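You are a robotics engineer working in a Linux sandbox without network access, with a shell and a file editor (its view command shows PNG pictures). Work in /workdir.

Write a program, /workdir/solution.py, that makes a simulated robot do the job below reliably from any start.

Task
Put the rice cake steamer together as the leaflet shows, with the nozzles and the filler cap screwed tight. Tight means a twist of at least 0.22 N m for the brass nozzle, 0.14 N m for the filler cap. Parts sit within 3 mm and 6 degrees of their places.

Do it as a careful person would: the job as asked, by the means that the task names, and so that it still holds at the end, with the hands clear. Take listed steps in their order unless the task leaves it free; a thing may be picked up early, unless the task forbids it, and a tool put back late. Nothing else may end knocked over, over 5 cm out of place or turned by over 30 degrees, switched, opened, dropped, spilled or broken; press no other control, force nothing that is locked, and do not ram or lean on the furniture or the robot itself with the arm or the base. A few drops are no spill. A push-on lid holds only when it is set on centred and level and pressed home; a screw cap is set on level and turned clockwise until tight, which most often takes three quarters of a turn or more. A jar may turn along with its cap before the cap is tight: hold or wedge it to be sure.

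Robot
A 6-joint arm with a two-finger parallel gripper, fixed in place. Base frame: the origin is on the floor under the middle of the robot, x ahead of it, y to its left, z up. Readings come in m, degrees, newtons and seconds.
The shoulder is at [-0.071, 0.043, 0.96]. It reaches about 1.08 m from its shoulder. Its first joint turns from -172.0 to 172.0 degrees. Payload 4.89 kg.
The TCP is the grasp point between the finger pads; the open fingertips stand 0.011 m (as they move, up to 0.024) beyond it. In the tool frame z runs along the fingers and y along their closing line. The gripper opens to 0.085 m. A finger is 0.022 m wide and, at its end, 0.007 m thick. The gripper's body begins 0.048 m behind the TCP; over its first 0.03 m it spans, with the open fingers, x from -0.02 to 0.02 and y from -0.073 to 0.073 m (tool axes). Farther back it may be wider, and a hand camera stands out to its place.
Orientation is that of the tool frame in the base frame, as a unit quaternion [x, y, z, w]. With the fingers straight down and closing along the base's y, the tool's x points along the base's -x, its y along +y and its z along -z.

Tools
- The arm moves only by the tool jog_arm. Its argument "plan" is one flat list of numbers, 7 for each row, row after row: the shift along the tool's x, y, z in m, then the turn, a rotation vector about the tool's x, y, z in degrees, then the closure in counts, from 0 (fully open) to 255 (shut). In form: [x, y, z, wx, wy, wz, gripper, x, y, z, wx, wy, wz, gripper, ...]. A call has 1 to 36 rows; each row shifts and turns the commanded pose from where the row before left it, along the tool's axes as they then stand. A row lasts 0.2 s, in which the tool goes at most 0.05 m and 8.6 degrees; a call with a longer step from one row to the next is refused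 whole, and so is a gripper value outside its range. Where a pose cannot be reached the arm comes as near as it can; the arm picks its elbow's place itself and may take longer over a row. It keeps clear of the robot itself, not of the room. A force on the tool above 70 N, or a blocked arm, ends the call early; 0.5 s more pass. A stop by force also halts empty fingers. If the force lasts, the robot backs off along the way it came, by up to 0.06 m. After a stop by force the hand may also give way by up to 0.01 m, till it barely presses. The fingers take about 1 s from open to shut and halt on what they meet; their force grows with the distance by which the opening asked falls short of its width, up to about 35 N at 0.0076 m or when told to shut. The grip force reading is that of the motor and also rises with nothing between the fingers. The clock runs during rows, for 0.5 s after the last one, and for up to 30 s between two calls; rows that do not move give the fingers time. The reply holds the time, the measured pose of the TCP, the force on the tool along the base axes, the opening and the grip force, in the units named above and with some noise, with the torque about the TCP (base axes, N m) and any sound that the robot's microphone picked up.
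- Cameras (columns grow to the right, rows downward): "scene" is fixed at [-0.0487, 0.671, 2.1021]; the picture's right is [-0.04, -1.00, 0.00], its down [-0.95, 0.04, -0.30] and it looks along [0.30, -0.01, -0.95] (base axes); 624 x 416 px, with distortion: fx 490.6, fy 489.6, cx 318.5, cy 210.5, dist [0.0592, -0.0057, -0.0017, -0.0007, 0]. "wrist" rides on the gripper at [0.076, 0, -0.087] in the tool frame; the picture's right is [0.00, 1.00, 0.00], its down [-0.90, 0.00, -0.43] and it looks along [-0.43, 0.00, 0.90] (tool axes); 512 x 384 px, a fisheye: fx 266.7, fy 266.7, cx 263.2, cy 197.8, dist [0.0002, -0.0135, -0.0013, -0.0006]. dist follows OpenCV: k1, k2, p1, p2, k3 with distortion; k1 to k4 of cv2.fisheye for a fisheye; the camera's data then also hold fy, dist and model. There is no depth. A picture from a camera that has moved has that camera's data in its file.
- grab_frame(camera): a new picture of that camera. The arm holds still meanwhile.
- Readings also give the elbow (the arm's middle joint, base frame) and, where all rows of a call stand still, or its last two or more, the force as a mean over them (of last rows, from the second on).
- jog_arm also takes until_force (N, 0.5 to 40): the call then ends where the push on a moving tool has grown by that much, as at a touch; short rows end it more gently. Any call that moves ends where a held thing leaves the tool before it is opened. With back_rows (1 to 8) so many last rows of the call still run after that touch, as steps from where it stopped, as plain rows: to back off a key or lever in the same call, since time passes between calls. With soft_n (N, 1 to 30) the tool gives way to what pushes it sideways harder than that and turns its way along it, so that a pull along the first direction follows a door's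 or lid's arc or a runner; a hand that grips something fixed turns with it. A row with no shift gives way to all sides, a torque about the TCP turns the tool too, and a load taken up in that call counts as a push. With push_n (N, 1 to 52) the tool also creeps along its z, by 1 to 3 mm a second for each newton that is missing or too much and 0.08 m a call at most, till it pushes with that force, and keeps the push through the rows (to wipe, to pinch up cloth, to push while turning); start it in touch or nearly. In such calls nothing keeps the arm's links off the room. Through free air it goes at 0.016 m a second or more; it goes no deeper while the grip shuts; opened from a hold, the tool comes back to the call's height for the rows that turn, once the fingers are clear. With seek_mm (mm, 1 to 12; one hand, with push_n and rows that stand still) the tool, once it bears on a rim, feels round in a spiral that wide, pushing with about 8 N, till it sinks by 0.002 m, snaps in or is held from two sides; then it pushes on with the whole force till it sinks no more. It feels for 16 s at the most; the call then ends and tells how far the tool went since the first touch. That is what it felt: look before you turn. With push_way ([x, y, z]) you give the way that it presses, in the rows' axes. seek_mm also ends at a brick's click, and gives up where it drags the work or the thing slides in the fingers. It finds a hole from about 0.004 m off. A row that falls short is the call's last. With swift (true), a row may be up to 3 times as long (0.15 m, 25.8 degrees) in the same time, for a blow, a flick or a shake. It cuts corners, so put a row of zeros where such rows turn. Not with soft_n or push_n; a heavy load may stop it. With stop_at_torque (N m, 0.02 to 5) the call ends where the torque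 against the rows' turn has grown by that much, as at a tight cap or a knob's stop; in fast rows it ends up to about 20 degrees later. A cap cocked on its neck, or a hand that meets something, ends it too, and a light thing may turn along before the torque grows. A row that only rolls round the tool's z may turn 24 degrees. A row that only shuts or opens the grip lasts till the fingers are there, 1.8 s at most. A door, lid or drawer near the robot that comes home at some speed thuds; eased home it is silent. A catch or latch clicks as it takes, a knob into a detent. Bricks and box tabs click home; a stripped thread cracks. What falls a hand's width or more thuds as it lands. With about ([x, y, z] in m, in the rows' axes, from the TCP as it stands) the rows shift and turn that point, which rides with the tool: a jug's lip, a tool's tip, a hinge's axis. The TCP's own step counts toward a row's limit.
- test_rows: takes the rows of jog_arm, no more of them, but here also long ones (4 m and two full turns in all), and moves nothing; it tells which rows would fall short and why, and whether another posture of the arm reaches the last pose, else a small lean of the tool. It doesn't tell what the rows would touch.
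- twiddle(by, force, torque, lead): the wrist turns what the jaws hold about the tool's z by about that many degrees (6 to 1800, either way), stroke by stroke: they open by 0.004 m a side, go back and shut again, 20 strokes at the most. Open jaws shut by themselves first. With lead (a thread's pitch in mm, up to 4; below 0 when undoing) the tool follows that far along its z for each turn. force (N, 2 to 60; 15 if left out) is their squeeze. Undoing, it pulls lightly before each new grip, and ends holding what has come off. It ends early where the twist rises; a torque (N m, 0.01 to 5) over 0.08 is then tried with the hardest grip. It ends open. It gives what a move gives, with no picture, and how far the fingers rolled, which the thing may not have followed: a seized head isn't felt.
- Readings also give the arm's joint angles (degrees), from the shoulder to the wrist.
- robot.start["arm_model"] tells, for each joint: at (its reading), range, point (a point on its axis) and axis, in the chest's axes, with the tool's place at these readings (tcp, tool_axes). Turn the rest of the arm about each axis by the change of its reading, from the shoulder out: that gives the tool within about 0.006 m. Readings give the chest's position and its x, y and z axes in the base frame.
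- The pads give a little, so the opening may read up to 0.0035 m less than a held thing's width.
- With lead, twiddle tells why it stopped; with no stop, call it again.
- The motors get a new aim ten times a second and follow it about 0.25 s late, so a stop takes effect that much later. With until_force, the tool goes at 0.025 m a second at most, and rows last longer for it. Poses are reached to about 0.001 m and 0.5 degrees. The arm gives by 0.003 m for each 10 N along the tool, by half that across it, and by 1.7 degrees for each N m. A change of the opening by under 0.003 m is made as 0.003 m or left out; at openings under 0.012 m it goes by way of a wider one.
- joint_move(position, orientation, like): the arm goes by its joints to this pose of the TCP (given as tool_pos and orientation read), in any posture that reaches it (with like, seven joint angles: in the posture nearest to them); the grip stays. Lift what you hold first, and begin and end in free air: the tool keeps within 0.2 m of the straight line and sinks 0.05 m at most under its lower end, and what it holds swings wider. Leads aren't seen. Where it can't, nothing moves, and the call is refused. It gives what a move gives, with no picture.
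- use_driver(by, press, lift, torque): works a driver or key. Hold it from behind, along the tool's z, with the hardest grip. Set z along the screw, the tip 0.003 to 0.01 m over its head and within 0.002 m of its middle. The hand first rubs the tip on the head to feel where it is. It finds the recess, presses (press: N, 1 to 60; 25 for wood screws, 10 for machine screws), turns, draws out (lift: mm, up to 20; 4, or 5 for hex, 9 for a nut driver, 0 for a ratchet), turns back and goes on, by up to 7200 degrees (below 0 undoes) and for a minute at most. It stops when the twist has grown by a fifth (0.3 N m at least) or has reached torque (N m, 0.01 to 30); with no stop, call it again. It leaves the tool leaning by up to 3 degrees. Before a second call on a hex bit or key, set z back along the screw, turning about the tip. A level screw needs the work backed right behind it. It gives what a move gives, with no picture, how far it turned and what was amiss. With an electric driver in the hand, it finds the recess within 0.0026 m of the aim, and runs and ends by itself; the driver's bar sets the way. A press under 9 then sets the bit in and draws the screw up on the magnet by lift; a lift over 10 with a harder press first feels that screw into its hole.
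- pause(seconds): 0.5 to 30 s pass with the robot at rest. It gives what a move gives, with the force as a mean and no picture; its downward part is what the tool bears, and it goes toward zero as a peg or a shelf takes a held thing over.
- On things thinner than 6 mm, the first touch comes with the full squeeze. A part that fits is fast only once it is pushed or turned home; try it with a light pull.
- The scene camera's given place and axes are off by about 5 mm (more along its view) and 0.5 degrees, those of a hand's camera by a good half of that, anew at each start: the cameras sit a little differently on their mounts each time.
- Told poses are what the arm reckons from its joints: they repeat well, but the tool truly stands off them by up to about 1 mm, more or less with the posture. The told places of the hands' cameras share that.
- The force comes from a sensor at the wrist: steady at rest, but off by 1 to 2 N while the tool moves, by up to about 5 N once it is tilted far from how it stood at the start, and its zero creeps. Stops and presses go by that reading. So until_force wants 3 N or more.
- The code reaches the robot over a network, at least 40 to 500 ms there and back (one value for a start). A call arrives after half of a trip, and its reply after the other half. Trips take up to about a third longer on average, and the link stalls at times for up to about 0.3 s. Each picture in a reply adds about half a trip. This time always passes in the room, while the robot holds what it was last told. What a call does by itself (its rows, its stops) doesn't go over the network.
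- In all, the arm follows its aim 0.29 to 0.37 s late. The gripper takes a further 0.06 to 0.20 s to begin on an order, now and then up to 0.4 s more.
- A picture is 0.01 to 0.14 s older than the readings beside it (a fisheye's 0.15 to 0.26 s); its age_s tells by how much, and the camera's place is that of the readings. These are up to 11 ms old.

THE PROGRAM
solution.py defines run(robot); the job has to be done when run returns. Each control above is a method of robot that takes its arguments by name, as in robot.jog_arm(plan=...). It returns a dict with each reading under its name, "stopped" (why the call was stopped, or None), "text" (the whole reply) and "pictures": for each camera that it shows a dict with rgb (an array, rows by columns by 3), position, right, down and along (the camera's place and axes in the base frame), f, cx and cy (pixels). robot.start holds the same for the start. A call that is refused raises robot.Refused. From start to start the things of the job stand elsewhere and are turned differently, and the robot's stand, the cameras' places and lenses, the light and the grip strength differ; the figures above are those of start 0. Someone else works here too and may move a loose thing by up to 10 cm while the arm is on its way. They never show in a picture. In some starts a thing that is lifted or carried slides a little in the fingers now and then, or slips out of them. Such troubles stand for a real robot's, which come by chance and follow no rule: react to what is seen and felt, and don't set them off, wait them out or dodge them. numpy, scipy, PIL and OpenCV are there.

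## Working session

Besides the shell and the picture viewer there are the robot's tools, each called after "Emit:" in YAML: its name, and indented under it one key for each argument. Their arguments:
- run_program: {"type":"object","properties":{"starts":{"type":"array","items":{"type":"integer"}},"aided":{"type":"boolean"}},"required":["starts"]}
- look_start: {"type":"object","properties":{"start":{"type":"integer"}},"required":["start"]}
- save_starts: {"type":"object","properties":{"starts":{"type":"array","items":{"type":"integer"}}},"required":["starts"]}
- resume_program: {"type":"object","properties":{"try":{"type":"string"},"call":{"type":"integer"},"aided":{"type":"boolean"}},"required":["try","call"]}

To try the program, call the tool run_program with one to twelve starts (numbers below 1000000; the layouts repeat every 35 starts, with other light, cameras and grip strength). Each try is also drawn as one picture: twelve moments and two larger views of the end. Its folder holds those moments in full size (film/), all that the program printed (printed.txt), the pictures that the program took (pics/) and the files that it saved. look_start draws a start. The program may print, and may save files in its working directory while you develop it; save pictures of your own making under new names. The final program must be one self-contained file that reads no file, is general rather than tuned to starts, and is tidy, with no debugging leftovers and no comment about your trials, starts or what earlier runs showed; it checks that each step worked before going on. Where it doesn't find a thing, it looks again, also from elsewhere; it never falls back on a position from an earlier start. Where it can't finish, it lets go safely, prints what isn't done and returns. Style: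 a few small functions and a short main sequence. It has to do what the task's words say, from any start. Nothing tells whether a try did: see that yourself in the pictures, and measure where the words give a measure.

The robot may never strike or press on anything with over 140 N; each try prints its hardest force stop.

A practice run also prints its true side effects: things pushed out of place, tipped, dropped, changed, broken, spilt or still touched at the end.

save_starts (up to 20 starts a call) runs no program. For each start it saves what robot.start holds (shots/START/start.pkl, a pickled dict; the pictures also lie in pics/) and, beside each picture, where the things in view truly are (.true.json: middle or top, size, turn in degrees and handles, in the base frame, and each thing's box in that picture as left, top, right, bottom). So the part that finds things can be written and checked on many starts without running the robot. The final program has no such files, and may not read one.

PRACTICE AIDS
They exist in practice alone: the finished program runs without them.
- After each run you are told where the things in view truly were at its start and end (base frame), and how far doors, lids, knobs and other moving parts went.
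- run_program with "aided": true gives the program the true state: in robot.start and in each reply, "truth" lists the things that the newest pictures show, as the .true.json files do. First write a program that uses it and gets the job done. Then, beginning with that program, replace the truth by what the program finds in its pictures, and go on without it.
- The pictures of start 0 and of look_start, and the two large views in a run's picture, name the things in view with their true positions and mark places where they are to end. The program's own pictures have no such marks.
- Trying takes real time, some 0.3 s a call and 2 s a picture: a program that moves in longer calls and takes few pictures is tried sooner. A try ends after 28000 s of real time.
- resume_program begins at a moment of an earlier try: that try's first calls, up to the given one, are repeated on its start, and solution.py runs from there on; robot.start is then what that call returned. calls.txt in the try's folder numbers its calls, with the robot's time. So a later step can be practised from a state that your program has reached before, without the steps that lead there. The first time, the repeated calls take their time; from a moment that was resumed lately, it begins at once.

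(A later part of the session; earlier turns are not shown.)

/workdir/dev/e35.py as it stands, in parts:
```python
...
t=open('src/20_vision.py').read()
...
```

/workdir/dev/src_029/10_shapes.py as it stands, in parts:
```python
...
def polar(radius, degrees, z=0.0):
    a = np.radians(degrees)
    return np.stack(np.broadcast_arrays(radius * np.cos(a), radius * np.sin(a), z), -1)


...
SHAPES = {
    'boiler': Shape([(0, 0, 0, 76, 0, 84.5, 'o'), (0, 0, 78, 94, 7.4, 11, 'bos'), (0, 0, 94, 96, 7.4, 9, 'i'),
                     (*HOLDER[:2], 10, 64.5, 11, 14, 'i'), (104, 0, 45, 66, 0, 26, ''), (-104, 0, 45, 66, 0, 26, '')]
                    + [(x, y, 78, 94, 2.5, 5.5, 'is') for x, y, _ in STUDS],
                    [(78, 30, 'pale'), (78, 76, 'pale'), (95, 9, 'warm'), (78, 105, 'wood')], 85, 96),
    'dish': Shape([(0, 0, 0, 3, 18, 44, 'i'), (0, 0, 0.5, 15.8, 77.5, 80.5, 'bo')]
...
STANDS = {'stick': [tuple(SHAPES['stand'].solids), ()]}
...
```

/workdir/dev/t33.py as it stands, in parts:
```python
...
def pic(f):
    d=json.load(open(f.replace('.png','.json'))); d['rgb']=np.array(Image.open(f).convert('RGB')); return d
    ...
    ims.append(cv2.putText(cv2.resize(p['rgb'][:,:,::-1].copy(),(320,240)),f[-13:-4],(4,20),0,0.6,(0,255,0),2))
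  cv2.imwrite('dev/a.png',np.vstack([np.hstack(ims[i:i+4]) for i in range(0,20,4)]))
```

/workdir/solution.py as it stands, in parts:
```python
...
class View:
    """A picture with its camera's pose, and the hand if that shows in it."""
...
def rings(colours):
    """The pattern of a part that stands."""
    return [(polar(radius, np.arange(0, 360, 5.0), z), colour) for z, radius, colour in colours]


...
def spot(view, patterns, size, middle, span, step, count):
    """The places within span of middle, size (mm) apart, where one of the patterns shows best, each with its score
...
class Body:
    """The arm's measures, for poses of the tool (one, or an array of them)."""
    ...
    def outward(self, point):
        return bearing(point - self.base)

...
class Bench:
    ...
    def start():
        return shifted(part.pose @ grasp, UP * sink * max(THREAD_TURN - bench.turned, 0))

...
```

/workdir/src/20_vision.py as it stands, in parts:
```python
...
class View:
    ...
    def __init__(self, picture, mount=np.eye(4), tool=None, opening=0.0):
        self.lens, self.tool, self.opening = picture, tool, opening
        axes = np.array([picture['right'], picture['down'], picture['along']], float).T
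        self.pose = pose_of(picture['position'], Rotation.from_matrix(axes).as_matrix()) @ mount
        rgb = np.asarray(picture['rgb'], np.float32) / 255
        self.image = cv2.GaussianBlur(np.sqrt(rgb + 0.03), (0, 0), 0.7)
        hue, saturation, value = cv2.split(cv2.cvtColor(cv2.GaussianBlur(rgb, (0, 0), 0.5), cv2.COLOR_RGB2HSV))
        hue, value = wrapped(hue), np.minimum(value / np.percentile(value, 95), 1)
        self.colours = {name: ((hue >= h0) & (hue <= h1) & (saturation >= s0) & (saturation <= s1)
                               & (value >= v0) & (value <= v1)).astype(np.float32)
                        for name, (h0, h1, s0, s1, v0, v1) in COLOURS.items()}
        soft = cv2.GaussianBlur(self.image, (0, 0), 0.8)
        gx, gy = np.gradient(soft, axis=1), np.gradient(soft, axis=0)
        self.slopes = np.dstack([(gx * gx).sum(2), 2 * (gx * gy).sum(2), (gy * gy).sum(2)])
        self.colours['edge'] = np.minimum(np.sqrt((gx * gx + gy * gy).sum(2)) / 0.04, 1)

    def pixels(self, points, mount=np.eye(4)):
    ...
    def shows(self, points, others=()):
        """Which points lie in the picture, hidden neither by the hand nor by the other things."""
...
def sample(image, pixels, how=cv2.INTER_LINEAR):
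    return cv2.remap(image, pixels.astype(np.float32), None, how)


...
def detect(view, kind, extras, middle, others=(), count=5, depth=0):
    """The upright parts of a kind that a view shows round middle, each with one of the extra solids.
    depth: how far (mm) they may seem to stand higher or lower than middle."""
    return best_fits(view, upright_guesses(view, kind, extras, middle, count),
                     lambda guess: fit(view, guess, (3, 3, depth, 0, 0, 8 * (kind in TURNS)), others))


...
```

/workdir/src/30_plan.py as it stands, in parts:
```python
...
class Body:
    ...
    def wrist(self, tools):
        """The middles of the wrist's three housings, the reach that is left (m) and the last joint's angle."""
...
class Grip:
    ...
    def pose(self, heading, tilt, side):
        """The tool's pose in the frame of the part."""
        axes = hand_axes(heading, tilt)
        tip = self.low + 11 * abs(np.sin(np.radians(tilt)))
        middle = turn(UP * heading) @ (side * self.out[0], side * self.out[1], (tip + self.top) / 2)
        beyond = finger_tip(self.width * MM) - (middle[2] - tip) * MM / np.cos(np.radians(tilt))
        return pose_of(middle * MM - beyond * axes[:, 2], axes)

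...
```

Emit:
save_starts:
  starts: [2120,2121,2122,2123,2124,2125,2126,2127,2128,2129,2130,2131,2132,2133,2134,2155,2156,2157,2158,2159]

```text
shots/2120: start.pkl, pics/000_scene.true.json, pics/000_wrist.true.json
shots/2121: start.pkl, pics/000_scene.true.json, pics/000_wrist.true.json
shots/2122: start.pkl, pics/000_scene.true.json, pics/000_wrist.true.json
shots/2123: start.pkl, pics/000_scene.true.json, pics/000_wrist.true.json
shots/2124: start.pkl, pics/000_scene.true.json, pics/000_wrist.true.json
shots/2125: start.pkl, pics/000_scene.true.json, pics/000_wrist.true.json
shots/2126: start.pkl, pics/000_scene.true.json, pics/000_wrist.true.json
shots/2127: start.pkl, pics/000_scene.true.json, pics/000_wrist.true.json
shots/2128: start.pkl, pics/000_scene.true.json, pics/000_wrist.true.json
shots/2129: start.pkl, pics/000_scene.true.json, pics/000_wrist.true.json
shots/2130: start.pkl, pics/000_scene.true.json, pics/000_wrist.true.json
shots/2131: start.pkl, pics/000_scene.true.json, pics/000_wrist.true.json
shots/2132: start.pkl, pics/000_scene.true.json, pics/000_wrist.true.json
shots/2133: start.pkl, pics/000_scene.true.json, pics/000_wrist.true.json
shots/2134: start.pkl, pics/000_scene.true.json, pics/000_wrist.true.json
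shots/2155: start.pkl, pics/000_scene.true.json, pics/000_wrist.true.json
shots/2156: start.pkl, pics/000_scene.true.json, pics/000_wrist.true.json
shots/2157: start.pkl, pics/000_scene.true.json, pics/000_wrist.true.json
shots/2158: start.pkl, pics/000_scene.true.json, pics/000_wrist.true.json
shots/2159: start.pkl, pics/000_scene.true.json, pics/000_wrist.true.json
```

Emit:
save_starts:
  starts: [2160,2161,2162,2163,2164,2165,2166,2170,2171,2172,2173,2174,2175,2176,2177,2178,2179,2180,2181,2182]

```text
shots/2160: start.pkl, pics/000_scene.true.json, pics/000_wrist.true.json
shots/2161: start.pkl, pics/000_scene.true.json, pics/000_wrist.true.json
shots/2162: start.pkl, pics/000_scene.true.json, pics/000_wrist.true.json
shots/2163: start.pkl, pics/000_scene.true.json, pics/000_wrist.true.json
shots/2164: start.pkl, pics/000_scene.true.json, pics/000_wrist.true.json
shots/2165: start.pkl, pics/000_scene.true.json, pics/000_wrist.true.json
shots/2166: start.pkl, pics/000_scene.true.json, pics/000_wrist.true.json
shots/2170: start.pkl, pics/000_scene.true.json, pics/000_wrist.true.json
shots/2171: start.pkl, pics/000_scene.true.json, pics/000_wrist.true.json
shots/2172: start.pkl, pics/000_scene.true.json, pics/000_wrist.true.json
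shots/2173: start.pkl, pics/000_scene.true.json, pics/000_wrist.true.json
shots/2174: start.pkl, pics/000_scene.true.json, pics/000_wrist.true.json
shots/2175: start.pkl, pics/000_scene.true.json, pics/000_wrist.true.json
shots/2176: start.pkl, pics/000_scene.true.json, pics/000_wrist.true.json
shots/2177: start.pkl, pics/000_scene.true.json, pics/000_wrist.true.json
shots/2178: start.pkl, pics/000_scene.true.json, pics/000_wrist.true.json
shots/2179: start.pkl, pics/000_scene.true.json, pics/000_wrist.true.json
shots/2180: start.pkl, pics/000_scene.true.json, pics/000_wrist.true.json
shots/2181: start.pkl, pics/000_scene.true.json, pics/000_wrist.true.json
shots/2182: start.pkl, pics/000_scene.true.json, pics/000_wrist.true.json
```

```bash
cd /workdir; nproc; cat > dev/t34.py <<'EOF'
import pickle,sys,numpy as np,importlib.util,glob,cv2,json,time
from multiprocessing import Pool
sp=importlib.util.spec_from_file_location('s','solution.py'); s=importlib.util.module_from_spec(sp); sys.modules['s']=s; sp.loader.exec_module(s)
np.set_printoptions(suppress=True,precision=3,linewidth=200); cv2.setNumThreads(1)
IDS=sorted(int(f.split('/')[1]) for f in glob.glob('shots/*/start.pkl'))
def load(n):
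    st=pickle.load(open(f'shots/{n}/start.pkl','rb')); T=json.load(open(f'shots/{n}/pics/000_scene.true.json'))
    T=T if isinstance(T,list) else T.get('things',T)
    b=[t for t in T if 'boiler' in t['name']]
    return st,(np.array(b[0]['centre']) if b else None),T
def one(n):
    st,b,T=load(n); v=s.View(st['pictures']['scene']); body=s.Body(st); ahead=np.r_[st['tool_pos'][:2],0.74]
    R=s.spot(v,[s.rings(s.BARE_BOILER)],100,ahead,0.9,0.003,8)
    if b is None: return n,None
    k=[i for i,(p,sc,_) in enumerate(R) if np.hypot(*(p-b)[:2])<0.03]
    return n,n%35,k[:1],[round(sc,2) for p,sc,_ in R[:3]],b[:2],round(float(np.hypot(*(b-body.base)[:2])),2),round(body.outward(b)),round(body.outward(ahead)),round(float(np.hypot(*(b-ahead)[:2])),2)
if __name__=='__main__':
    with Pool(4) as p: R=p.map(one,IDS)
    for r in R:
        if r[1] is None or r[2]!=[0] or r[3][0]<0.25: print(r)
    G=[r for r in R if r[1] is not None]
    print(len(G)); print('radius',min(r[5] for r in G),max(r[5] for r in G),'bearing',min(r[6] for r in G),max(r[6] for r in G),'tool bearing',min(r[7] for r in G),max(r[7] for r in G),'dist',max(r[8] for r in G))
    print(sorted({(r[1],r[5],r[6],r[7]) for r in G}))
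EOF
python3 dev/t34.py
```

```text
2
(0, 0, [0], [0.2, 0.1, 0.06], array([0.463, 0.773]), 0.87, 62, 86, 0.43)
(1, 1, [0], [0.2, 0.09, 0.05], array([0.462, 0.797]), 0.89, 63, 40, 0.49)
(2, 2, [0], [0.11, 0.05, 0.02], array([0.565, 0.578]), 0.77, 49, 49, 0.35)
(3, 3, [0], [0.16, 0.11, 0.1], array([0.402, 0.714]), 0.79, 64, 57, 0.25)
(5, 5, [0], [0.11, 0.04, 0.03], array([0.578, 0.672]), 0.85, 52, 86, 0.51)
(6, 6, [0], [0.07, 0.06, 0.05], array([0.508, 0.68 ]), 0.81, 57, 89, 0.49)
(7, 7, [0], [0.14, 0.06, 0.03], array([0.648, 0.637]), 0.87, 47, 56, 0.41)
(11, 11, [1], [0.07, 0.06, 0.03], array([0.535, 0.639]), 0.8, 53, 55, 0.36)
(12, 12, [0], [0.2, 0.11, 0.1], array([0.551, 0.674]), 0.83, 54, 54, 0.34)
(13, 13, [0], [0.11, 0.08, 0.04], array([0.502, 0.677]), 0.81, 57, 84, 0.44)
(14, 14, [0], [0.17, 0.11, 0.03], array([0.426, 0.666]), 0.76, 61, 39, 0.31)
(15, 15, [], [0.07, 0.05, 0.05], array([0.426, 0.686]), 0.78, 62, 31, 0.47)
(16, 16, [0], [0.22, 0.08, 0.07], array([0.565, 0.752]), 0.91, 56, 31, 0.55)
(17, 17, [0], [0.15, 0.13, 0.12], array([0.495, 0.769]), 0.88, 61, 76, 0.33)
(19, 19, [0], [0.09, 0.09, 0.03], array([0.464, 0.659]), 0.77, 58, 94, 0.45)
(32, 32, [0], [0.18, 0.05, 0.04], array([0.565, 0.662]), 0.83, 53, 63, 0.44)
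(33, 33, [1], [0.1, 0.09, 0.08], array([0.349, 0.475]), 0.56, 59, 9, 0.44)
(34, 34, [0], [0.19, 0.12, 0.12], array([0.487, 0.663]), 0.79, 57, 51, 0.27)
(1433, 33, [], [0.08, 0.04, 0.03], array([0.349, 0.475]), 0.56, 59, 70, 0.13)
(1434, 34, [2], [0.09, 0.08, 0.08], array([0.487, 0.663]), 0.79, 57, 40, 0.28)
(1468, 33, [], [0.07, 0.07, 0.06], array([0.349, 0.475]), 0.56, 59, 51, 0.07)
(1469, 34, [2], [0.13, 0.1, 0.08], array([0.487, 0.663]), 0.79, 57, 24, 0.44)
(1502, 32, [0], [0.24, 0.08, 0.07], array([0.565, 0.662]), 0.83, 53, 5, 0.62)
(1503, 33, [0], [0.18, 0.1, 0.1], array([0.349, 0.475]), 0.56, 59, 32, 0.25)
(1504, 34, [0], [0.13, 0.11, 0.11], array([0.487, 0.663]), 0.79, 57, 17, 0.52)
(1537, 32, [0], [0.12, 0.06, 0.05], array([0.565, 0.662]), 0.83, 53, 20, 0.49)
(1538, 33, [], [0.1, 0.1, 0.1], array([0.349, 0.475]), 0.56, 59, 66, 0.09)
(1539, 34, [0], [0.16, 0.08, 0.05], array([0.487, 0.663]), 0.79, 57, 73, 0.31)
(1608, 33, [], [0.05, 0.05, 0.04], array([0.349, 0.475]), 0.56, 59, 39, 0.21)
(1643, 33, [], [0.05, 0.05, 0.04], array([0.349, 0.475]), 0.56, 59, 22, 0.34)
(1678, 33, [1], [0.12, 0.11, 0.08], array([0.349, 0.475]), 0.56, 59, 58, 0.04)
(1713, 33, [0], [0.12, 0.04, 0.03], array([0.349, 0.475]), 0.56, 59, 78, 0.2)
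(2100, 0, [0], [0.19, 0.04, 0.04], array([0.462, 0.773]), 0.87, 63, 58, 0.33)
(2101, 1, [0], [0.2, 0.1, 0.06], array([0.462, 0.797]), 0.89, 63, 68, 0.36)
(2102, 2, [0], [0.23, 0.11, 0.1], array([0.565, 0.578]), 0.77, 49, 20, 0.41)
(2104, 4, [0], [0.13, 0.09, 0.07], array([0.505, 0.639]), 0.78, 55, 82, 0.39)
(2105, 5, [0], [0.22, 0.07, 0.05], array([0.578, 0.672]), 0.85, 52, 70, 0.37)
(2106, 6, [0], [0.16, 0.1, 0.08], array([0.508, 0.68 ]), 0.81, 57, 25, 0.49)
(2107, 7, [0], [0.21, 0.15, 0.1], array([0.648, 0.637]), 0.87, 47, 90, 0.59)
(2108, 8, [0], [0.18, 0.05, 0.04], array([0.448, 0.614]), 0.73, 58, 85, 0.34)
(2109, 9, [0], [0.16, 0.07, 0.05], array([0.452, 0.707]), 0.81, 61, 68, 0.33)
(2110, 10, [0], [0.22, 0.08, 0.07], array([0.533, 0.689]), 0.84, 56, 37, 0.42)
(2112, 12, [0], [0.23, 0.08, 0.06], array([0.551, 0.674]), 0.83, 54, 51, 0.4)
(2114, 14, [0], [0.14, 0.08, 0.02], array([0.426, 0.666]), 0.76, 61, 28, 0.48)
(2115, 15, [0], [0.09, 0.08, 0.06], array([0.426, 0.686]), 0.78, 62, 63, 0.19)
(2116, 16, [0], [0.23, 0.12, 0.09], array([0.565, 0.752]), 0.91, 56, 63, 0.36)
(2118, 18, [1], [0.08, 0.05, 0.05], array([0.451, 0.59 ]), 0.71, 56, 12, 0.5)
(2119, 19, [0], [0.2, 0.08, 0.07], array([0.464, 0.659]), 0.77, 58, 28, 0.47)
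(2120, 20, [0], [0.22, 0.11, 0.1], array([0.59 , 0.693]), 0.87, 53, 86, 0.57)
(2121, 21, [0], [0.2, 0.12, 0.12], array([0.54 , 0.632]), 0.79, 53, 10, 0.55)
(2122, 22, [], [0.11, 0.11, 0.09], array([0.518, 0.585]), 0.74, 52, 65, 0.22)
(2123, 23, [2], [0.07, 0.06, 0.04], array([0.535, 0.687]), 0.84, 55, 38, 0.45)
(2124, 24, [0], [0.11, 0.07, 0.06], array([0.449, 0.67 ]), 0.77, 60, 66, 0.22)
(2125, 25, [0], [0.14, 0.05, 0.03], array([0.401, 0.602]), 0.69, 60, 9, 0.55)
(2126, 26, [0], [0.08, 0.03, 0.03], array([0.537, 0.708]), 0.85, 56, 88, 0.53)
(2127, 27, [0], [0.18, 0.1, 0.07], array([0.465, 0.691]), 0.8, 60, 75, 0.28)
(2129, 29, [0], [0.15, 0.05, 0.02], array([0.471, 0.723]), 0.83, 60, 52, 0.43)
(2130, 30, [0], [0.1, 0.03, 0.02], array([0.476, 0.679]), 0.8, 58, 36, 0.4)
(2131, 31, [0], [0.12, 0.05, 0.03], array([0.549, 0.688]), 0.84, 55, 17, 0.54)
(2132, 32, [0], [0.13, 0.06, 0.04], array([0.565, 0.662]), 0.83, 53, 43, 0.46)
(2133, 33, [1], [0.06, 0.05, 0.03], array([0.349, 0.475]), 0.56, 59, 79, 0.22)
(2134, 34, [0], [0.22, 0.09, 0.05], array([0.487, 0.663]), 0.79, 57, 75, 0.36)
(2156, 21, [0], [0.12, 0.06, 0.05], array([0.54 , 0.632]), 0.79, 53, 27, 0.38)
(2157, 22, [0], [0.12, 0.07, 0.05], array([0.518, 0.585]), 0.74, 52, 32, 0.28)
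(2159, 24, [0], [0.15, 0.05, 0.04], array([0.449, 0.67 ]), 0.77, 60, 70, 0.27)
(2161, 26, [0], [0.1, 0.06, 0.03], array([0.537, 0.708]), 0.85, 56, 25, 0.48)
(2162, 27, [0], [0.24, 0.05, 0.02], array([0.465, 0.691]), 0.8, 60, 91, 0.43)
(2165, 30, [0], [0.15, 0.04, 0.04], array([0.476, 0.679]), 0.8, 59, 69, 0.27)
(2166, 31, [0], [0.2, 0.08, 0.07], array([0.549, 0.688]), 0.84, 55, 51, 0.42)
(2170, 0, [0], [0.18, 0.11, 0.04], array([0.463, 0.773]), 0.87, 62, 33, 0.53)
(2171, 1, [0], [0.13, 0.04, 0.04], array([0.462, 0.797]), 0.89, 63, 90, 0.5)
(2172, 2, [], [0.06, 0.05, 0.04], array([0.565, 0.578]), 0.77, 49, 27, 0.32)
(2175, 5, [0], [0.23, 0.12, 0.09], array([0.578, 0.672]), 0.85, 52, 75, 0.37)
(2176, 6, [0], [0.09, 0.07, 0.04], array([0.508, 0.68 ]), 0.81, 57, 89, 0.47)
(2177, 7, [2], [0.11, 0.1, 0.1], array([0.648, 0.637]), 0.87, 47, -4, 0.68)
(2179, 9, [0], [0.15, 0.07, 0.06], array([0.452, 0.707]), 0.81, 61, 81, 0.36)
(2180, 10, [0], [0.15, 0.07, 0.06], array([0.533, 0.689]), 0.84, 56, 89, 0.5)
(2182, 12, [0], [0.18, 0.1, 0.07], array([0.551, 0.674]), 0.83, 54, 26, 0.52)
101
radius 0.56 0.91 bearing 47 64 tool bearing -4 102 dist 0.68
[(0, 0.87, 62, 33), (0, 0.87, 62, 86), (0, 0.87, 63, 58), (1, 0.89, 63, 40), (1, 0.89, 63, 68), (1, 0.89, 63, 90), (2, 0.77, 49, 20), (2, 0.77, 49, 27), (2, 0.77, 49, 49), (3, 0.79, 64, 30), (3, 0.79, 64, 57), (3, 0.79, 64, 92), (4, 0.78, 55, 45), (4, 0.78, 55, 82), (5, 0.85, 52, 70), (5, 0.85, 52, 75), (5, 0.85, 52, 86), (6, 0.81, 57, 25), (6, 0.81, 57, 89), (7, 0.87, 47, -4), (7, 0.87, 47, 56), (7, 0.87, 47, 90), (8, 0.73, 58, 50), (8, 0.73, 58, 78), (8, 0.73, 58, 85), (9, 0.81, 61, 14), (9, 0.81, 61, 68), (9, 0.81, 61, 81), (10, 0.84, 56, 37), (10, 0.84, 56, 67), (10, 0.84, 56, 89), (11, 0.8, 53, 33), (11, 0.8, 53, 55), (11, 0.8, 53, 87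), (12, 0.83, 54, 26), (12, 0.83, 54, 51), (12, 0.83, 54, 54), (13, 0.81, 57, 10), (13, 0.81, 57, 84), (14, 0.76, 61, 28), (14, 0.76, 61, 39), (15, 0.78, 62, 31), (15, 0.78, 62, 63), (16, 0.91, 56, 31), (16, 0.91, 56, 63), (17, 0.88, 61, 76), (17, 0.88, 61, 100), (18, 0.71, 56, 12), (18, 0.71, 56, 88), (19, 0.77, 58, 28), (19, 0.77, 58, 94), (20, 0.87, 53, 42), (20, 0.87, 53, 86), (21, 0.79, 53, 10), (21, 0.79, 53, 27), (22, 0.74, 52, 32), (22, 0.74, 52, 65), (23, 0.84, 55, 38), (23, 0.84, 55, 97), (24, 0.77, 60, 66), (24, 0.77, 60, 70), (25, 0.69, 60, 9), (25, 0.69, 60, 90), (26, 0.85, 56, 25), (26, 0.85, 56, 88), (27, 0.8, 60, 75), (27, 0.8, 60, 91), (28, 0.77, 54, 50), (28, 0.77, 54, 62), (28, 0.77, 54, 66), (29, 0.83, 60, 52), (29, 0.83, 60, 102), (30, 0.8, 58, 36), (30, 0.8, 59, 69), (31, 0.84, 55, 17), (31, 0.84, 55, 51), (32, 0.83, 53, 5), (32, 0.83, 53, 20), (32, 0.83, 53, 43), (32, 0.83, 53, 52), (32, 0.83, 53, 63), (32, 0.83, 53, 82), (33, 0.56, 59, 9), (33, 0.56, 59, 22), (33, 0.56, 59, 32), (33, 0.56, 59, 39), (33, 0.56, 59, 51), (33, 0.56, 59, 58), (33, 0.56, 59, 66), (33, 0.56, 59, 70), (33, 0.56, 59, 78), (33, 0.56, 59, 79), (33, 0.56, 59, 96), (34, 0.79, 57, 17), (34, 0.79, 57, 24), (34, 0.79, 57, 40), (34, 0.79, 57, 51), (34, 0.79, 57, 73), (34, 0.79, 57, 75)]
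```

```bash
cd /workdir; cat > dev/t35.py <<'EOF'
import sys; sys.path.insert(0,'dev')
from t34 import *
D=[];ims=[]
for n in IDS:
    st,b,T=load(n); p=st['pictures']['scene']; c,a=np.array(p['position']),np.array(p['along']); m=c+a*(0.74-c[2])/a[2]
    if b is None: print(n,'hidden'); continue
    D.append(np.r_[(b-m)[:2],np.hypot(*(b-m)[:2]),m[:2],np.linalg.norm(c-b)])
    if n in (15,11,1433,1434,1468,1469,1538,1608,1643,1678,2118,2122,2123,2133,2172,2177,6,19,2126,2176):
        ims.append(cv2.putText(cv2.resize(np.array(p['rgb'])[:,:,::-1].copy(),(390,260),interpolation=cv2.INTER_AREA),str(n),(4,20),0,0.6,(0,255,0),2))
D=np.array(D); print(D.min(0),D.max(0),D.mean(0),np.sort(D[:,2])[-12:])
cv2.imwrite('dev/a.png',np.vstack([np.hstack(ims[i:i+4]) for i in range(0,20,4)]))
EOF
python3 dev/t35.py
```

```text
[-0.073 -0.09   0.01   0.293  0.436  1.008] [0.174 0.201 0.218 0.609 0.753 1.77 ] [0.06  0.069 0.114 0.429 0.583 1.125] [0.173 0.176 0.178 0.18  0.185 0.188 0.188 0.189 0.19  0.198 0.211 0.218]
```

View /workdir/dev/a.png

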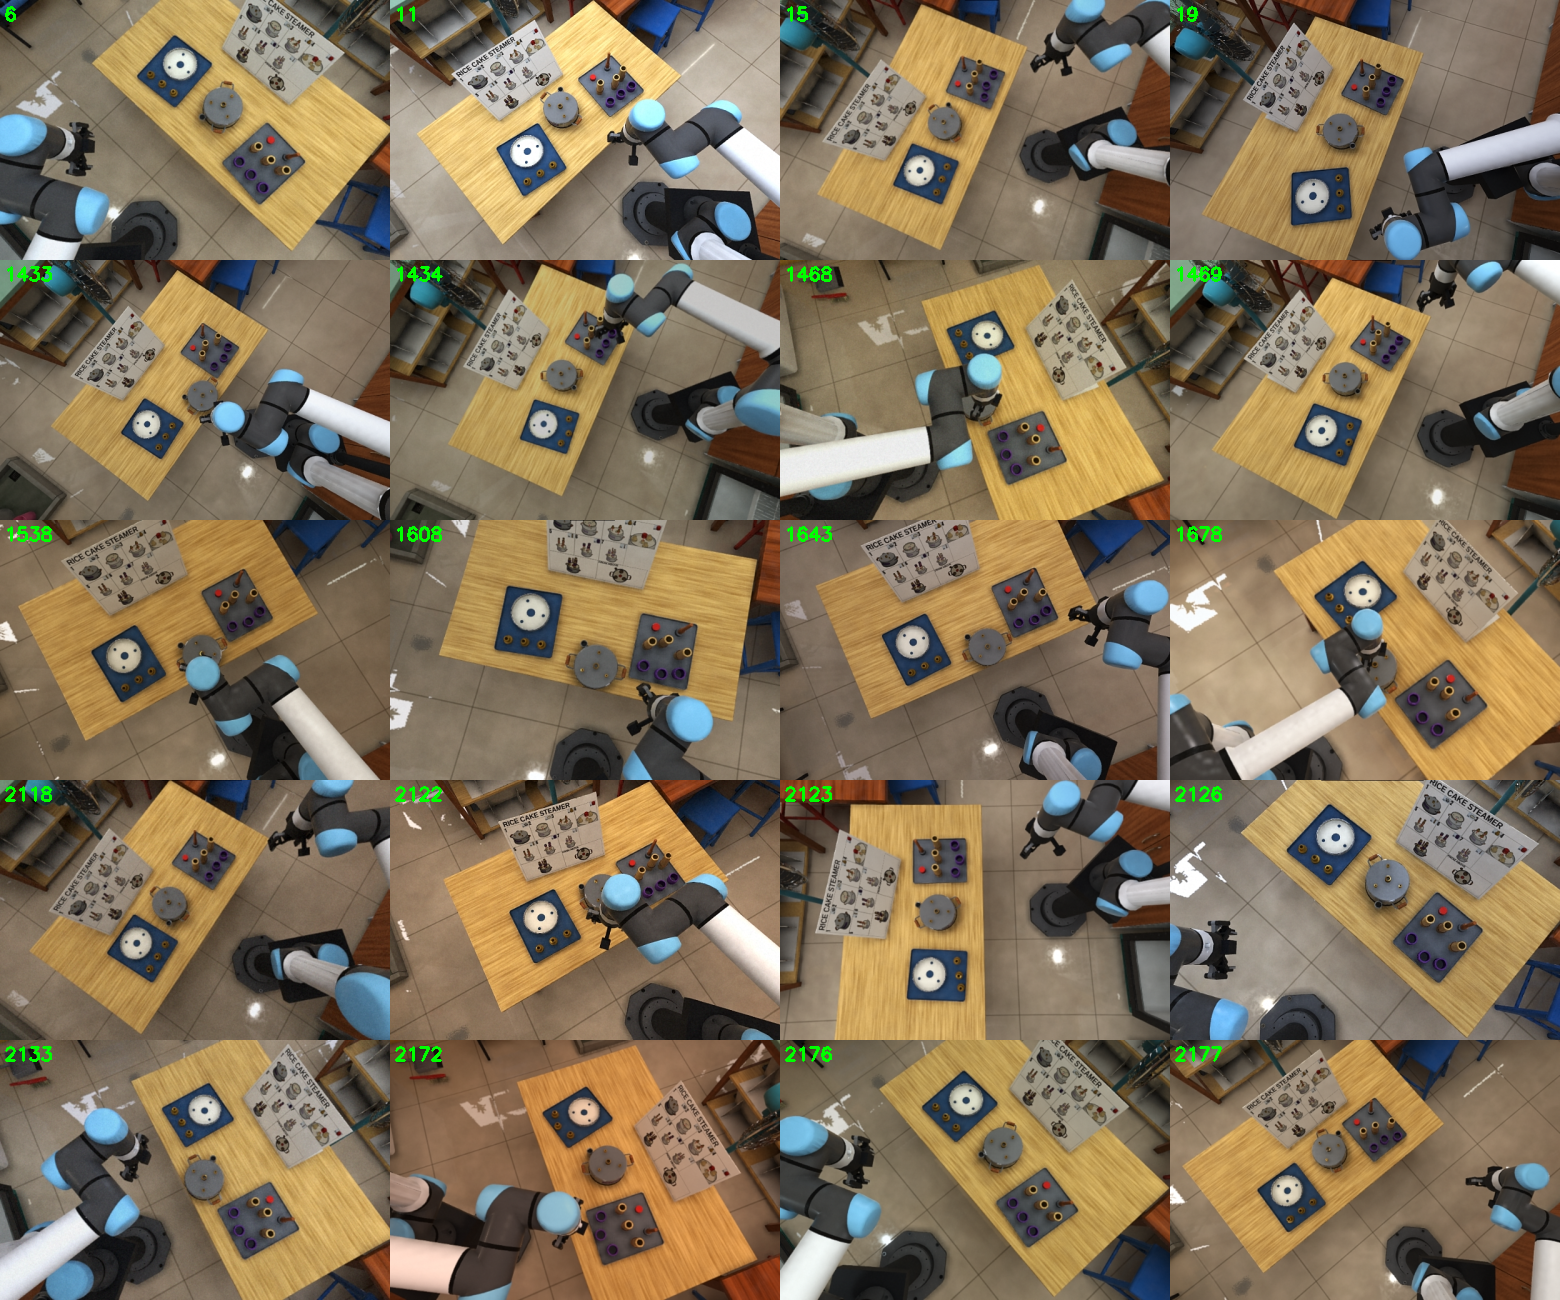

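```bash
cd /workdir; cat > dev/t36.py <<'EOF'
import sys; sys.path.insert(0,'dev')
from t34 import *
R=[]
for n in IDS:
    st,b,T=load(n); row=[n]
    for cam in ('scene','wrist'):
        v=s.View(st['pictures'][cam]); rgb=np.array(st['pictures'][cam]['rgb'],np.float32)/255
        g=np.stack(np.meshgrid(np.arange(-0.6,0.7,0.02),np.arange(-0.3,1.3,0.02),[0.0]),-1).reshape(-1,3)
        px=v.pixels(g); ok=v.shows(g); c=s.sample(rgb,px[ok][None])[0]
        h=cv2.cvtColor(c[None],cv2.COLOR_RGB2HSV)[0]; m=(h[:,1]<0.5)&(h[:,2]>0.25)&((h[:,0]<70)|(h[:,0]>330))
        f=np.median(c[m],0); row+=[f[0]/f[1],f[2]/f[1],f[1]]
    R.append(row)
R=np.array(R); np.save('dev/casts.npy',R)
print('scene',R[:,1:4].min(0),np.median(R[:,1:4],0),R[:,1:4].max(0)); print('wrist',R[:,4:].min(0),np.median(R[:,4:],0),R[:,4:].max(0))
pick=[]
for k in (R[:,4],-R[:,4],R[:,5],-R[:,5],R[:,4]/R[:,5]*-1):
    pick+=[i for i in np.argsort(k) if i not in pick][:4]
print(R[pick])
ims=[cv2.putText(cv2.resize(np.array(load(int(R[i,0]))[0]['pictures']['wrist']['rgb'])[:,:,::-1].copy(),(320,240),interpolation=cv2.INTER_AREA),str(int(R[i,0])),(4,20),0,0.6,(0,255,0),2) for i in pick]
cv2.imwrite('dev/a.png',np.vstack([np.hstack(ims[i:i+4]) for i in range(0,20,4)]))
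EOF
python3 dev/t36.py
```

```text
scene [1.024 0.747 0.343] [1.147 0.817 0.44 ] [1.339 0.884 0.71 ]
wrist [1.009 0.739 0.262] [1.142 0.809 0.497] [1.279 0.89  0.773]
[[1432.       1.13     0.834    0.539    1.009    0.873    0.73 ]
 [   0.       1.143    0.858    0.499    1.036    0.846    0.636]
 [2179.       1.131    0.814    0.397    1.038    0.824    0.552]
 [2130.       1.024    0.828    0.422    1.05     0.832    0.407]
 [2102.       1.239    0.77     0.433    1.279    0.761    0.467]
 [2181.       1.238    0.79     0.426    1.241    0.783    0.461]
 [2109.       1.157    0.84     0.372    1.241    0.747    0.48 ]
 [  28.       1.202    0.766    0.5      1.237    0.739    0.505]
 [2113.       1.122    0.786    0.399    1.236    0.741    0.358]
 [1434.       1.103    0.816    0.42     1.092    0.744    0.666]
 [2103.       1.182    0.786    0.464    1.076    0.747    0.623]
 [2107.       1.187    0.763    0.456    1.189    0.748    0.522]
 [2114.       1.116    0.884    0.414    1.107    0.89     0.486]
 [1643.       1.156    0.853    0.389    1.089    0.884    0.399]
 [2126.       1.074    0.85     0.55     1.105    0.871    0.531]
 [1713.       1.148    0.813    0.488    1.104    0.867    0.519]
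 [2163.       1.132    0.79     0.482    1.202    0.749    0.591]
 [2156.       1.101    0.809    0.446    1.206    0.754    0.474]
 [1573.       1.264    0.782    0.412    1.226    0.767    0.601]
 [2174.       1.149    0.8      0.466    1.212    0.759    0.501]]
```

View /workdir/dev/a.png

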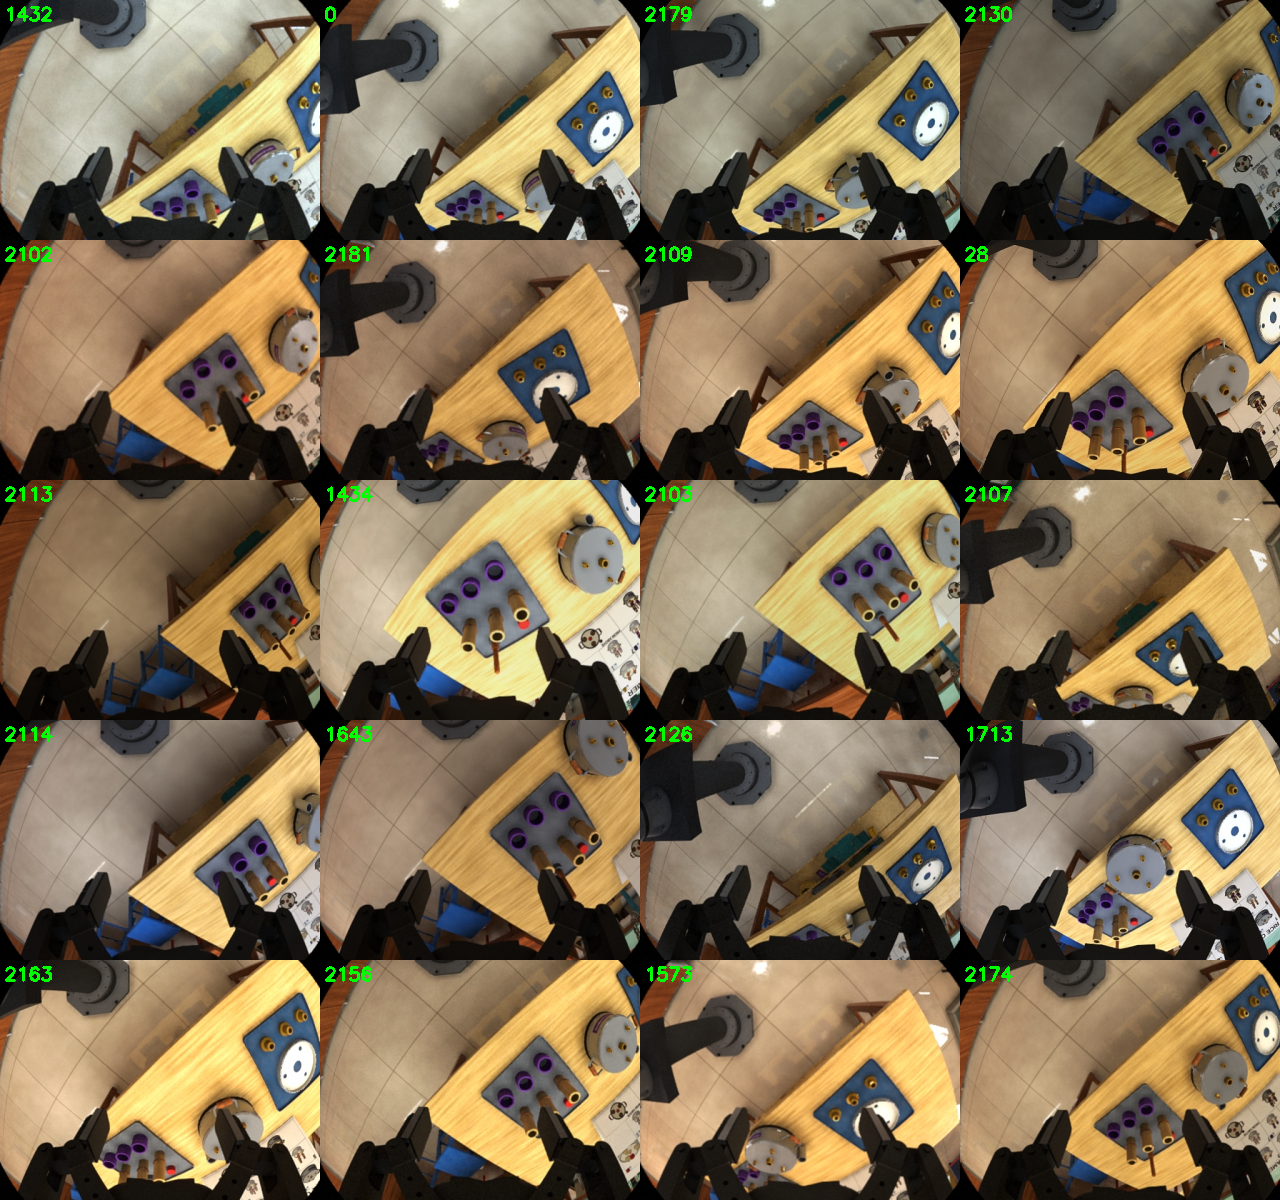

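```bash
cd /workdir; ls runs/029_start32/pics | grep png | head -14 | tr '\n' ' '; cat > dev/t37.py <<'EOF'
import sys; sys.path.insert(0,'dev')
from t34 import *
from t33 import pic
import os
def floor_cast(p):
    v=s.View(p); rgb=np.array(p['rgb'],np.float32)/255
    g=np.stack(np.meshgrid(np.arange(-0.6,0.7,0.02),np.arange(-0.3,1.3,0.02),[0.0]),-1).reshape(-1,3)
    c=s.sample(rgb,v.pixels(g)[v.shows(g)][None])[0]
    h=cv2.cvtColor(c[None],cv2.COLOR_RGB2HSV)[0]; m=(h[:,1]<0.5)&(h[:,2]>0.25)&((h[:,0]<70)|(h[:,0]>330))
    f=np.median(c[m],0); return f[0]/f[1],f[2]/f[1],f[1]
def refs(run):
    F=sorted(glob.glob(run+'/pics/*wrist.png')); cast=floor_cast(pic(F[0])); out=[]
    for f in F[1:2]+F[7:9]:
        p=pic(f); v=s.View(p); mid=np.r_[v.pose[:2,3]+0.3*v.pose[:2,2]*(v.pose[2,3]-0.74),0.744]; L=[]
        for kind,c in (('boiler',1),) if f==F[1] else (('dish',1),('nozzle',3),('cap',1),('tube',3),('sleeve',3),('stick',1)):
            m=mid-(0,0,0.004*(kind=='boiler'))
            L+=[(kind,c,t.foot) for t,q in s.detect(v,kind,s.STANDS.get(kind,[()]),m,(),c+2,3)[:c] if q>0.8]
        out.append((f,mid,L))
    return run,cast,out
CASTS=[(None,None,1),(0.97,0.92,1),(0.97,0.78,1),(1.08,0.71,1),(1.34,0.71,1),(1.34,0.8,1),(1.22,0.92,1),(1.05,0.75,1.4),(1.05,0.88,1.4),(1.3,0.75,1.4),(1.3,0.75,0.6)]
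def test(r):
    run,cast,out=r; res=[]
    for ci,(a,b,g) in enumerate(CASTS):
        for f,mid,L in out:
            p=pic(f)
            if a: p['rgb']=np.clip(p['rgb']*np.array([a/cast[0],1,b/cast[1]])*g,0,255).astype(np.uint8)
            v=s.View(p)
            for kind in {k for k,_,_ in L}:
                sh=s.SHAPES[kind]; c=[x[1] for x in L if x[0]==kind][0]
                S=s.spot(v,[s.rings(sh.colours)],1.2*sh.radius,mid,0.28,0.0015,c+2)
                for k,_,foot in L:
                    if k==kind: res.append((ci,kind,max([sc for pl,sc,_ in S if np.hypot(*(pl-foot)[:2])<0.008],default=0),run))
    return res
if __name__=='__main__':
    with Pool(2) as p:
        if not os.path.exists('dev/refs.pkl'): pickle.dump(p.map(refs,[r for r in sorted(glob.glob('runs/029_*')) if '33' not in r]),open('dev/refs.pkl','wb'))
        RR=pickle.load(open('dev/refs.pkl','rb')); print([(r[0][-3:],np.round(r[1],2).tolist(),sum(len(o[2]) for o in r[2])) for r in RR])
        R=sum(p.map(test,RR),[])
    for ci,c in enumerate(CASTS):
        print('%-20s'%(c,),' '.join('%s %.2f/%.2f%s'%(k[:3],min(x),np.median(x),'(%d!)'%sum(y<0.12 for y in x) if min(x)<0.12 else '    ') for k in ('boiler','dish','nozzle','cap','tube','sleeve','stick') for x in [[r[2] for r in R if r[:2]==(ci,k)]]))
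EOF
time python3 dev/t37.py
```

```text
000_scene.png 000_wrist.png 001_scene.png 003_wrist.png 007_wrist.png 010_wrist.png 014_wrist.png 016_wrist.png 020_wrist.png 028_wrist.png 031_wrist.png 033_wrist.png 037_wrist.png 045_wrist.png [('t32', [1.1299999952316284, 0.8100000023841858, 0.6499999761581421], 13), ('t34', [1.2100000381469727, 0.7799999713897705, 0.4099999964237213], 13), ('405', [1.0800000429153442, 0.8100000023841858, 0.6100000143051147], 13), ('406', [1.1299999952316284, 0.8100000023841858, 0.4699999988079071], 13), ('407', [1.149999976158142, 0.7900000214576721, 0.5199999809265137], 12), ('408', [1.2100000381469727, 0.7699999809265137, 0.4399999976158142], 12), ('409', [1.090000033378601, 0.8100000023841858, 0.5600000023841858], 12), ('410', [1.1699999570846558, 0.8299999833106995, 0.4399999976158142], 13), ('411', [1.1299999952316284, 0.8299999833106995, 0.44999998807907104], 13), ('412', [1.1699999570846558, 0.7900000214576721, 0.550000011920929], 13), ('413', [1.2100000381469727, 0.7699999809265137, 0.49000000953674316], 13)]
(None, None, 1)      boi 0.35/0.55     dis 0.85/0.99     noz 0.47/0.76     cap 0.91/0.95     tub 0.82/0.92     sle 0.21/0.98     sti 0.81/0.88    
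(0.97, 0.92, 1)      boi 0.23/0.35     dis 0.98/1.00     noz 0.20/0.51     cap 0.85/0.91     tub 0.39/0.90     sle 0.18/0.91     sti 0.63/0.71    
(0.97, 0.78, 1)      boi 0.32/0.48     dis 0.90/1.00     noz 0.32/0.66     cap 0.87/0.93     tub 0.41/0.91     sle 0.21/0.96     sti 0.63/0.73    
(1.08, 0.71, 1)      boi 0.43/0.61     dis 0.76/0.99     noz 0.46/0.80     cap 0.92/0.96     tub 0.80/0.92     sle 0.22/0.96     sti 0.84/0.87    
(1.34, 0.71, 1)      boi 0.42/0.57     dis 0.00/0.00(6!) noz 0.37/0.81     cap 0.96/0.98     tub 0.79/0.88     sle 0.00/0.17(11!) sti 0.00/0.96(1!)
(1.34, 0.8, 1)       boi 0.32/0.57     dis 0.66/0.98     noz 0.25/0.65     cap 0.95/0.97     tub 0.34/0.82     sle 0.25/0.97     sti 0.00/0.00(7!)
(1.22, 0.92, 1)      boi 0.33/0.50     dis 0.88/0.99     noz 0.36/0.71     cap 0.93/0.96     tub 0.64/0.88     sle 0.25/0.99     sti 0.00/0.88(1!)
(1.05, 0.75, 1.4)    boi 0.38/0.58     dis 0.84/0.99     noz 0.39/0.74     cap 0.89/0.95     tub 0.81/0.92     sle 0.21/0.97     sti 0.65/0.84    
(1.05, 0.88, 1.4)    boi 0.31/0.44     dis 0.91/1.00     noz 0.28/0.61     cap 0.88/0.93     tub 0.48/0.91     sle 0.21/0.98     sti 0.72/0.79    
(1.3, 0.75, 1.4)     boi 0.48/0.65     dis 0.63/0.98     noz 0.38/0.77     cap 0.92/0.98     tub 0.76/0.88     sle 0.21/0.92     sti 0.78/0.93    
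(1.3, 0.75, 0.6)     boi 0.46/0.65     dis 0.00/0.74(4!) noz 0.40/0.83     cap 0.95/0.97     tub 0.82/0.90     sle 0.21/0.92     sti 0.92/0.94    
real	1m24.612s
user	2m34.992s
sys	0m2.899s
```

```bash
cd /workdir; cat > dev/t38.py <<'EOF'
import sys; sys.path.insert(0,'dev')
from t37 import *
RR=pickle.load(open('dev/refs.pkl','rb'))
for run,cast,out in RR:
    f,mid,L=out[0]; foot=L[0][2]; row=[]
    for f in sorted(glob.glob(run+'/pics/*wrist.png'))[1:7]:
        p=pic(f); v=s.View(p); pts=foot+s.polar(np.array([[32],[70]]),np.arange(0,360,10),78).reshape(-1,3)*1e-3
        c=np.median(s.sample(np.array(p['rgb'],np.float32)/255,v.pixels(pts)[None])[0],0); row.append(np.r_[c[0]/c[1],c[2]/c[1],c[1]])
    row=np.array(row); print(run[-3:],np.round(cast,2),row[0].round(2),np.median(row[1:],0).round(2),row[:,:2].std(0).round(3),(np.median(row[1:],0)[:2]/cast[:2]).round(2))
EOF
python3 dev/t38.py
```

```text
t32 [1.13 0.81 0.65] [1.   0.98 0.54] [0.99 0.98 0.58] [0.004 0.004] [0.88 1.21]
t34 [1.21 0.78 0.41] [1.05 0.93 0.35] [1.06 0.94 0.33] [0.008 0.006] [0.88 1.21]
405 [1.08 0.81 0.61] [0.95 1.02 0.49] [0.97 0.98 0.46] [0.013 0.016] [0.89 1.2 ]
406 [1.13 0.81 0.47] [0.99 0.98 0.4 ] [0.99 0.97 0.36] [0.003 0.007] [0.88 1.2 ]
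407 [1.15 0.79 0.52] [1.   0.93 0.44] [1.01 0.94 0.42] [0.005 0.009] [0.88 1.19]
408 [1.21 0.77 0.44] [1.06 0.93 0.37] [1.07 0.93 0.37] [0.004 0.007] [0.88 1.21]
409 [1.09 0.81 0.56] [0.97 1.02 0.52] [0.97 1.02 0.52] [0.007 0.011] [0.89 1.27]
410 [1.17 0.83 0.44] [1.03 1.   0.41] [1.03 0.99 0.38] [0.005 0.007] [0.88 1.19]
411 [1.13 0.83 0.45] [0.98 1.01 0.47] [0.98 1.01 0.45] [0.004 0.003] [0.87 1.23]
412 [1.17 0.79 0.55] [1.03 0.95 0.5 ] [1.04 0.94 0.41] [0.006 0.007] [0.88 1.19]
413 [1.21 0.77 0.49] [1.05 0.95 0.45] [1.05 0.95 0.46] [0.005 0.003] [0.87 1.23]
```

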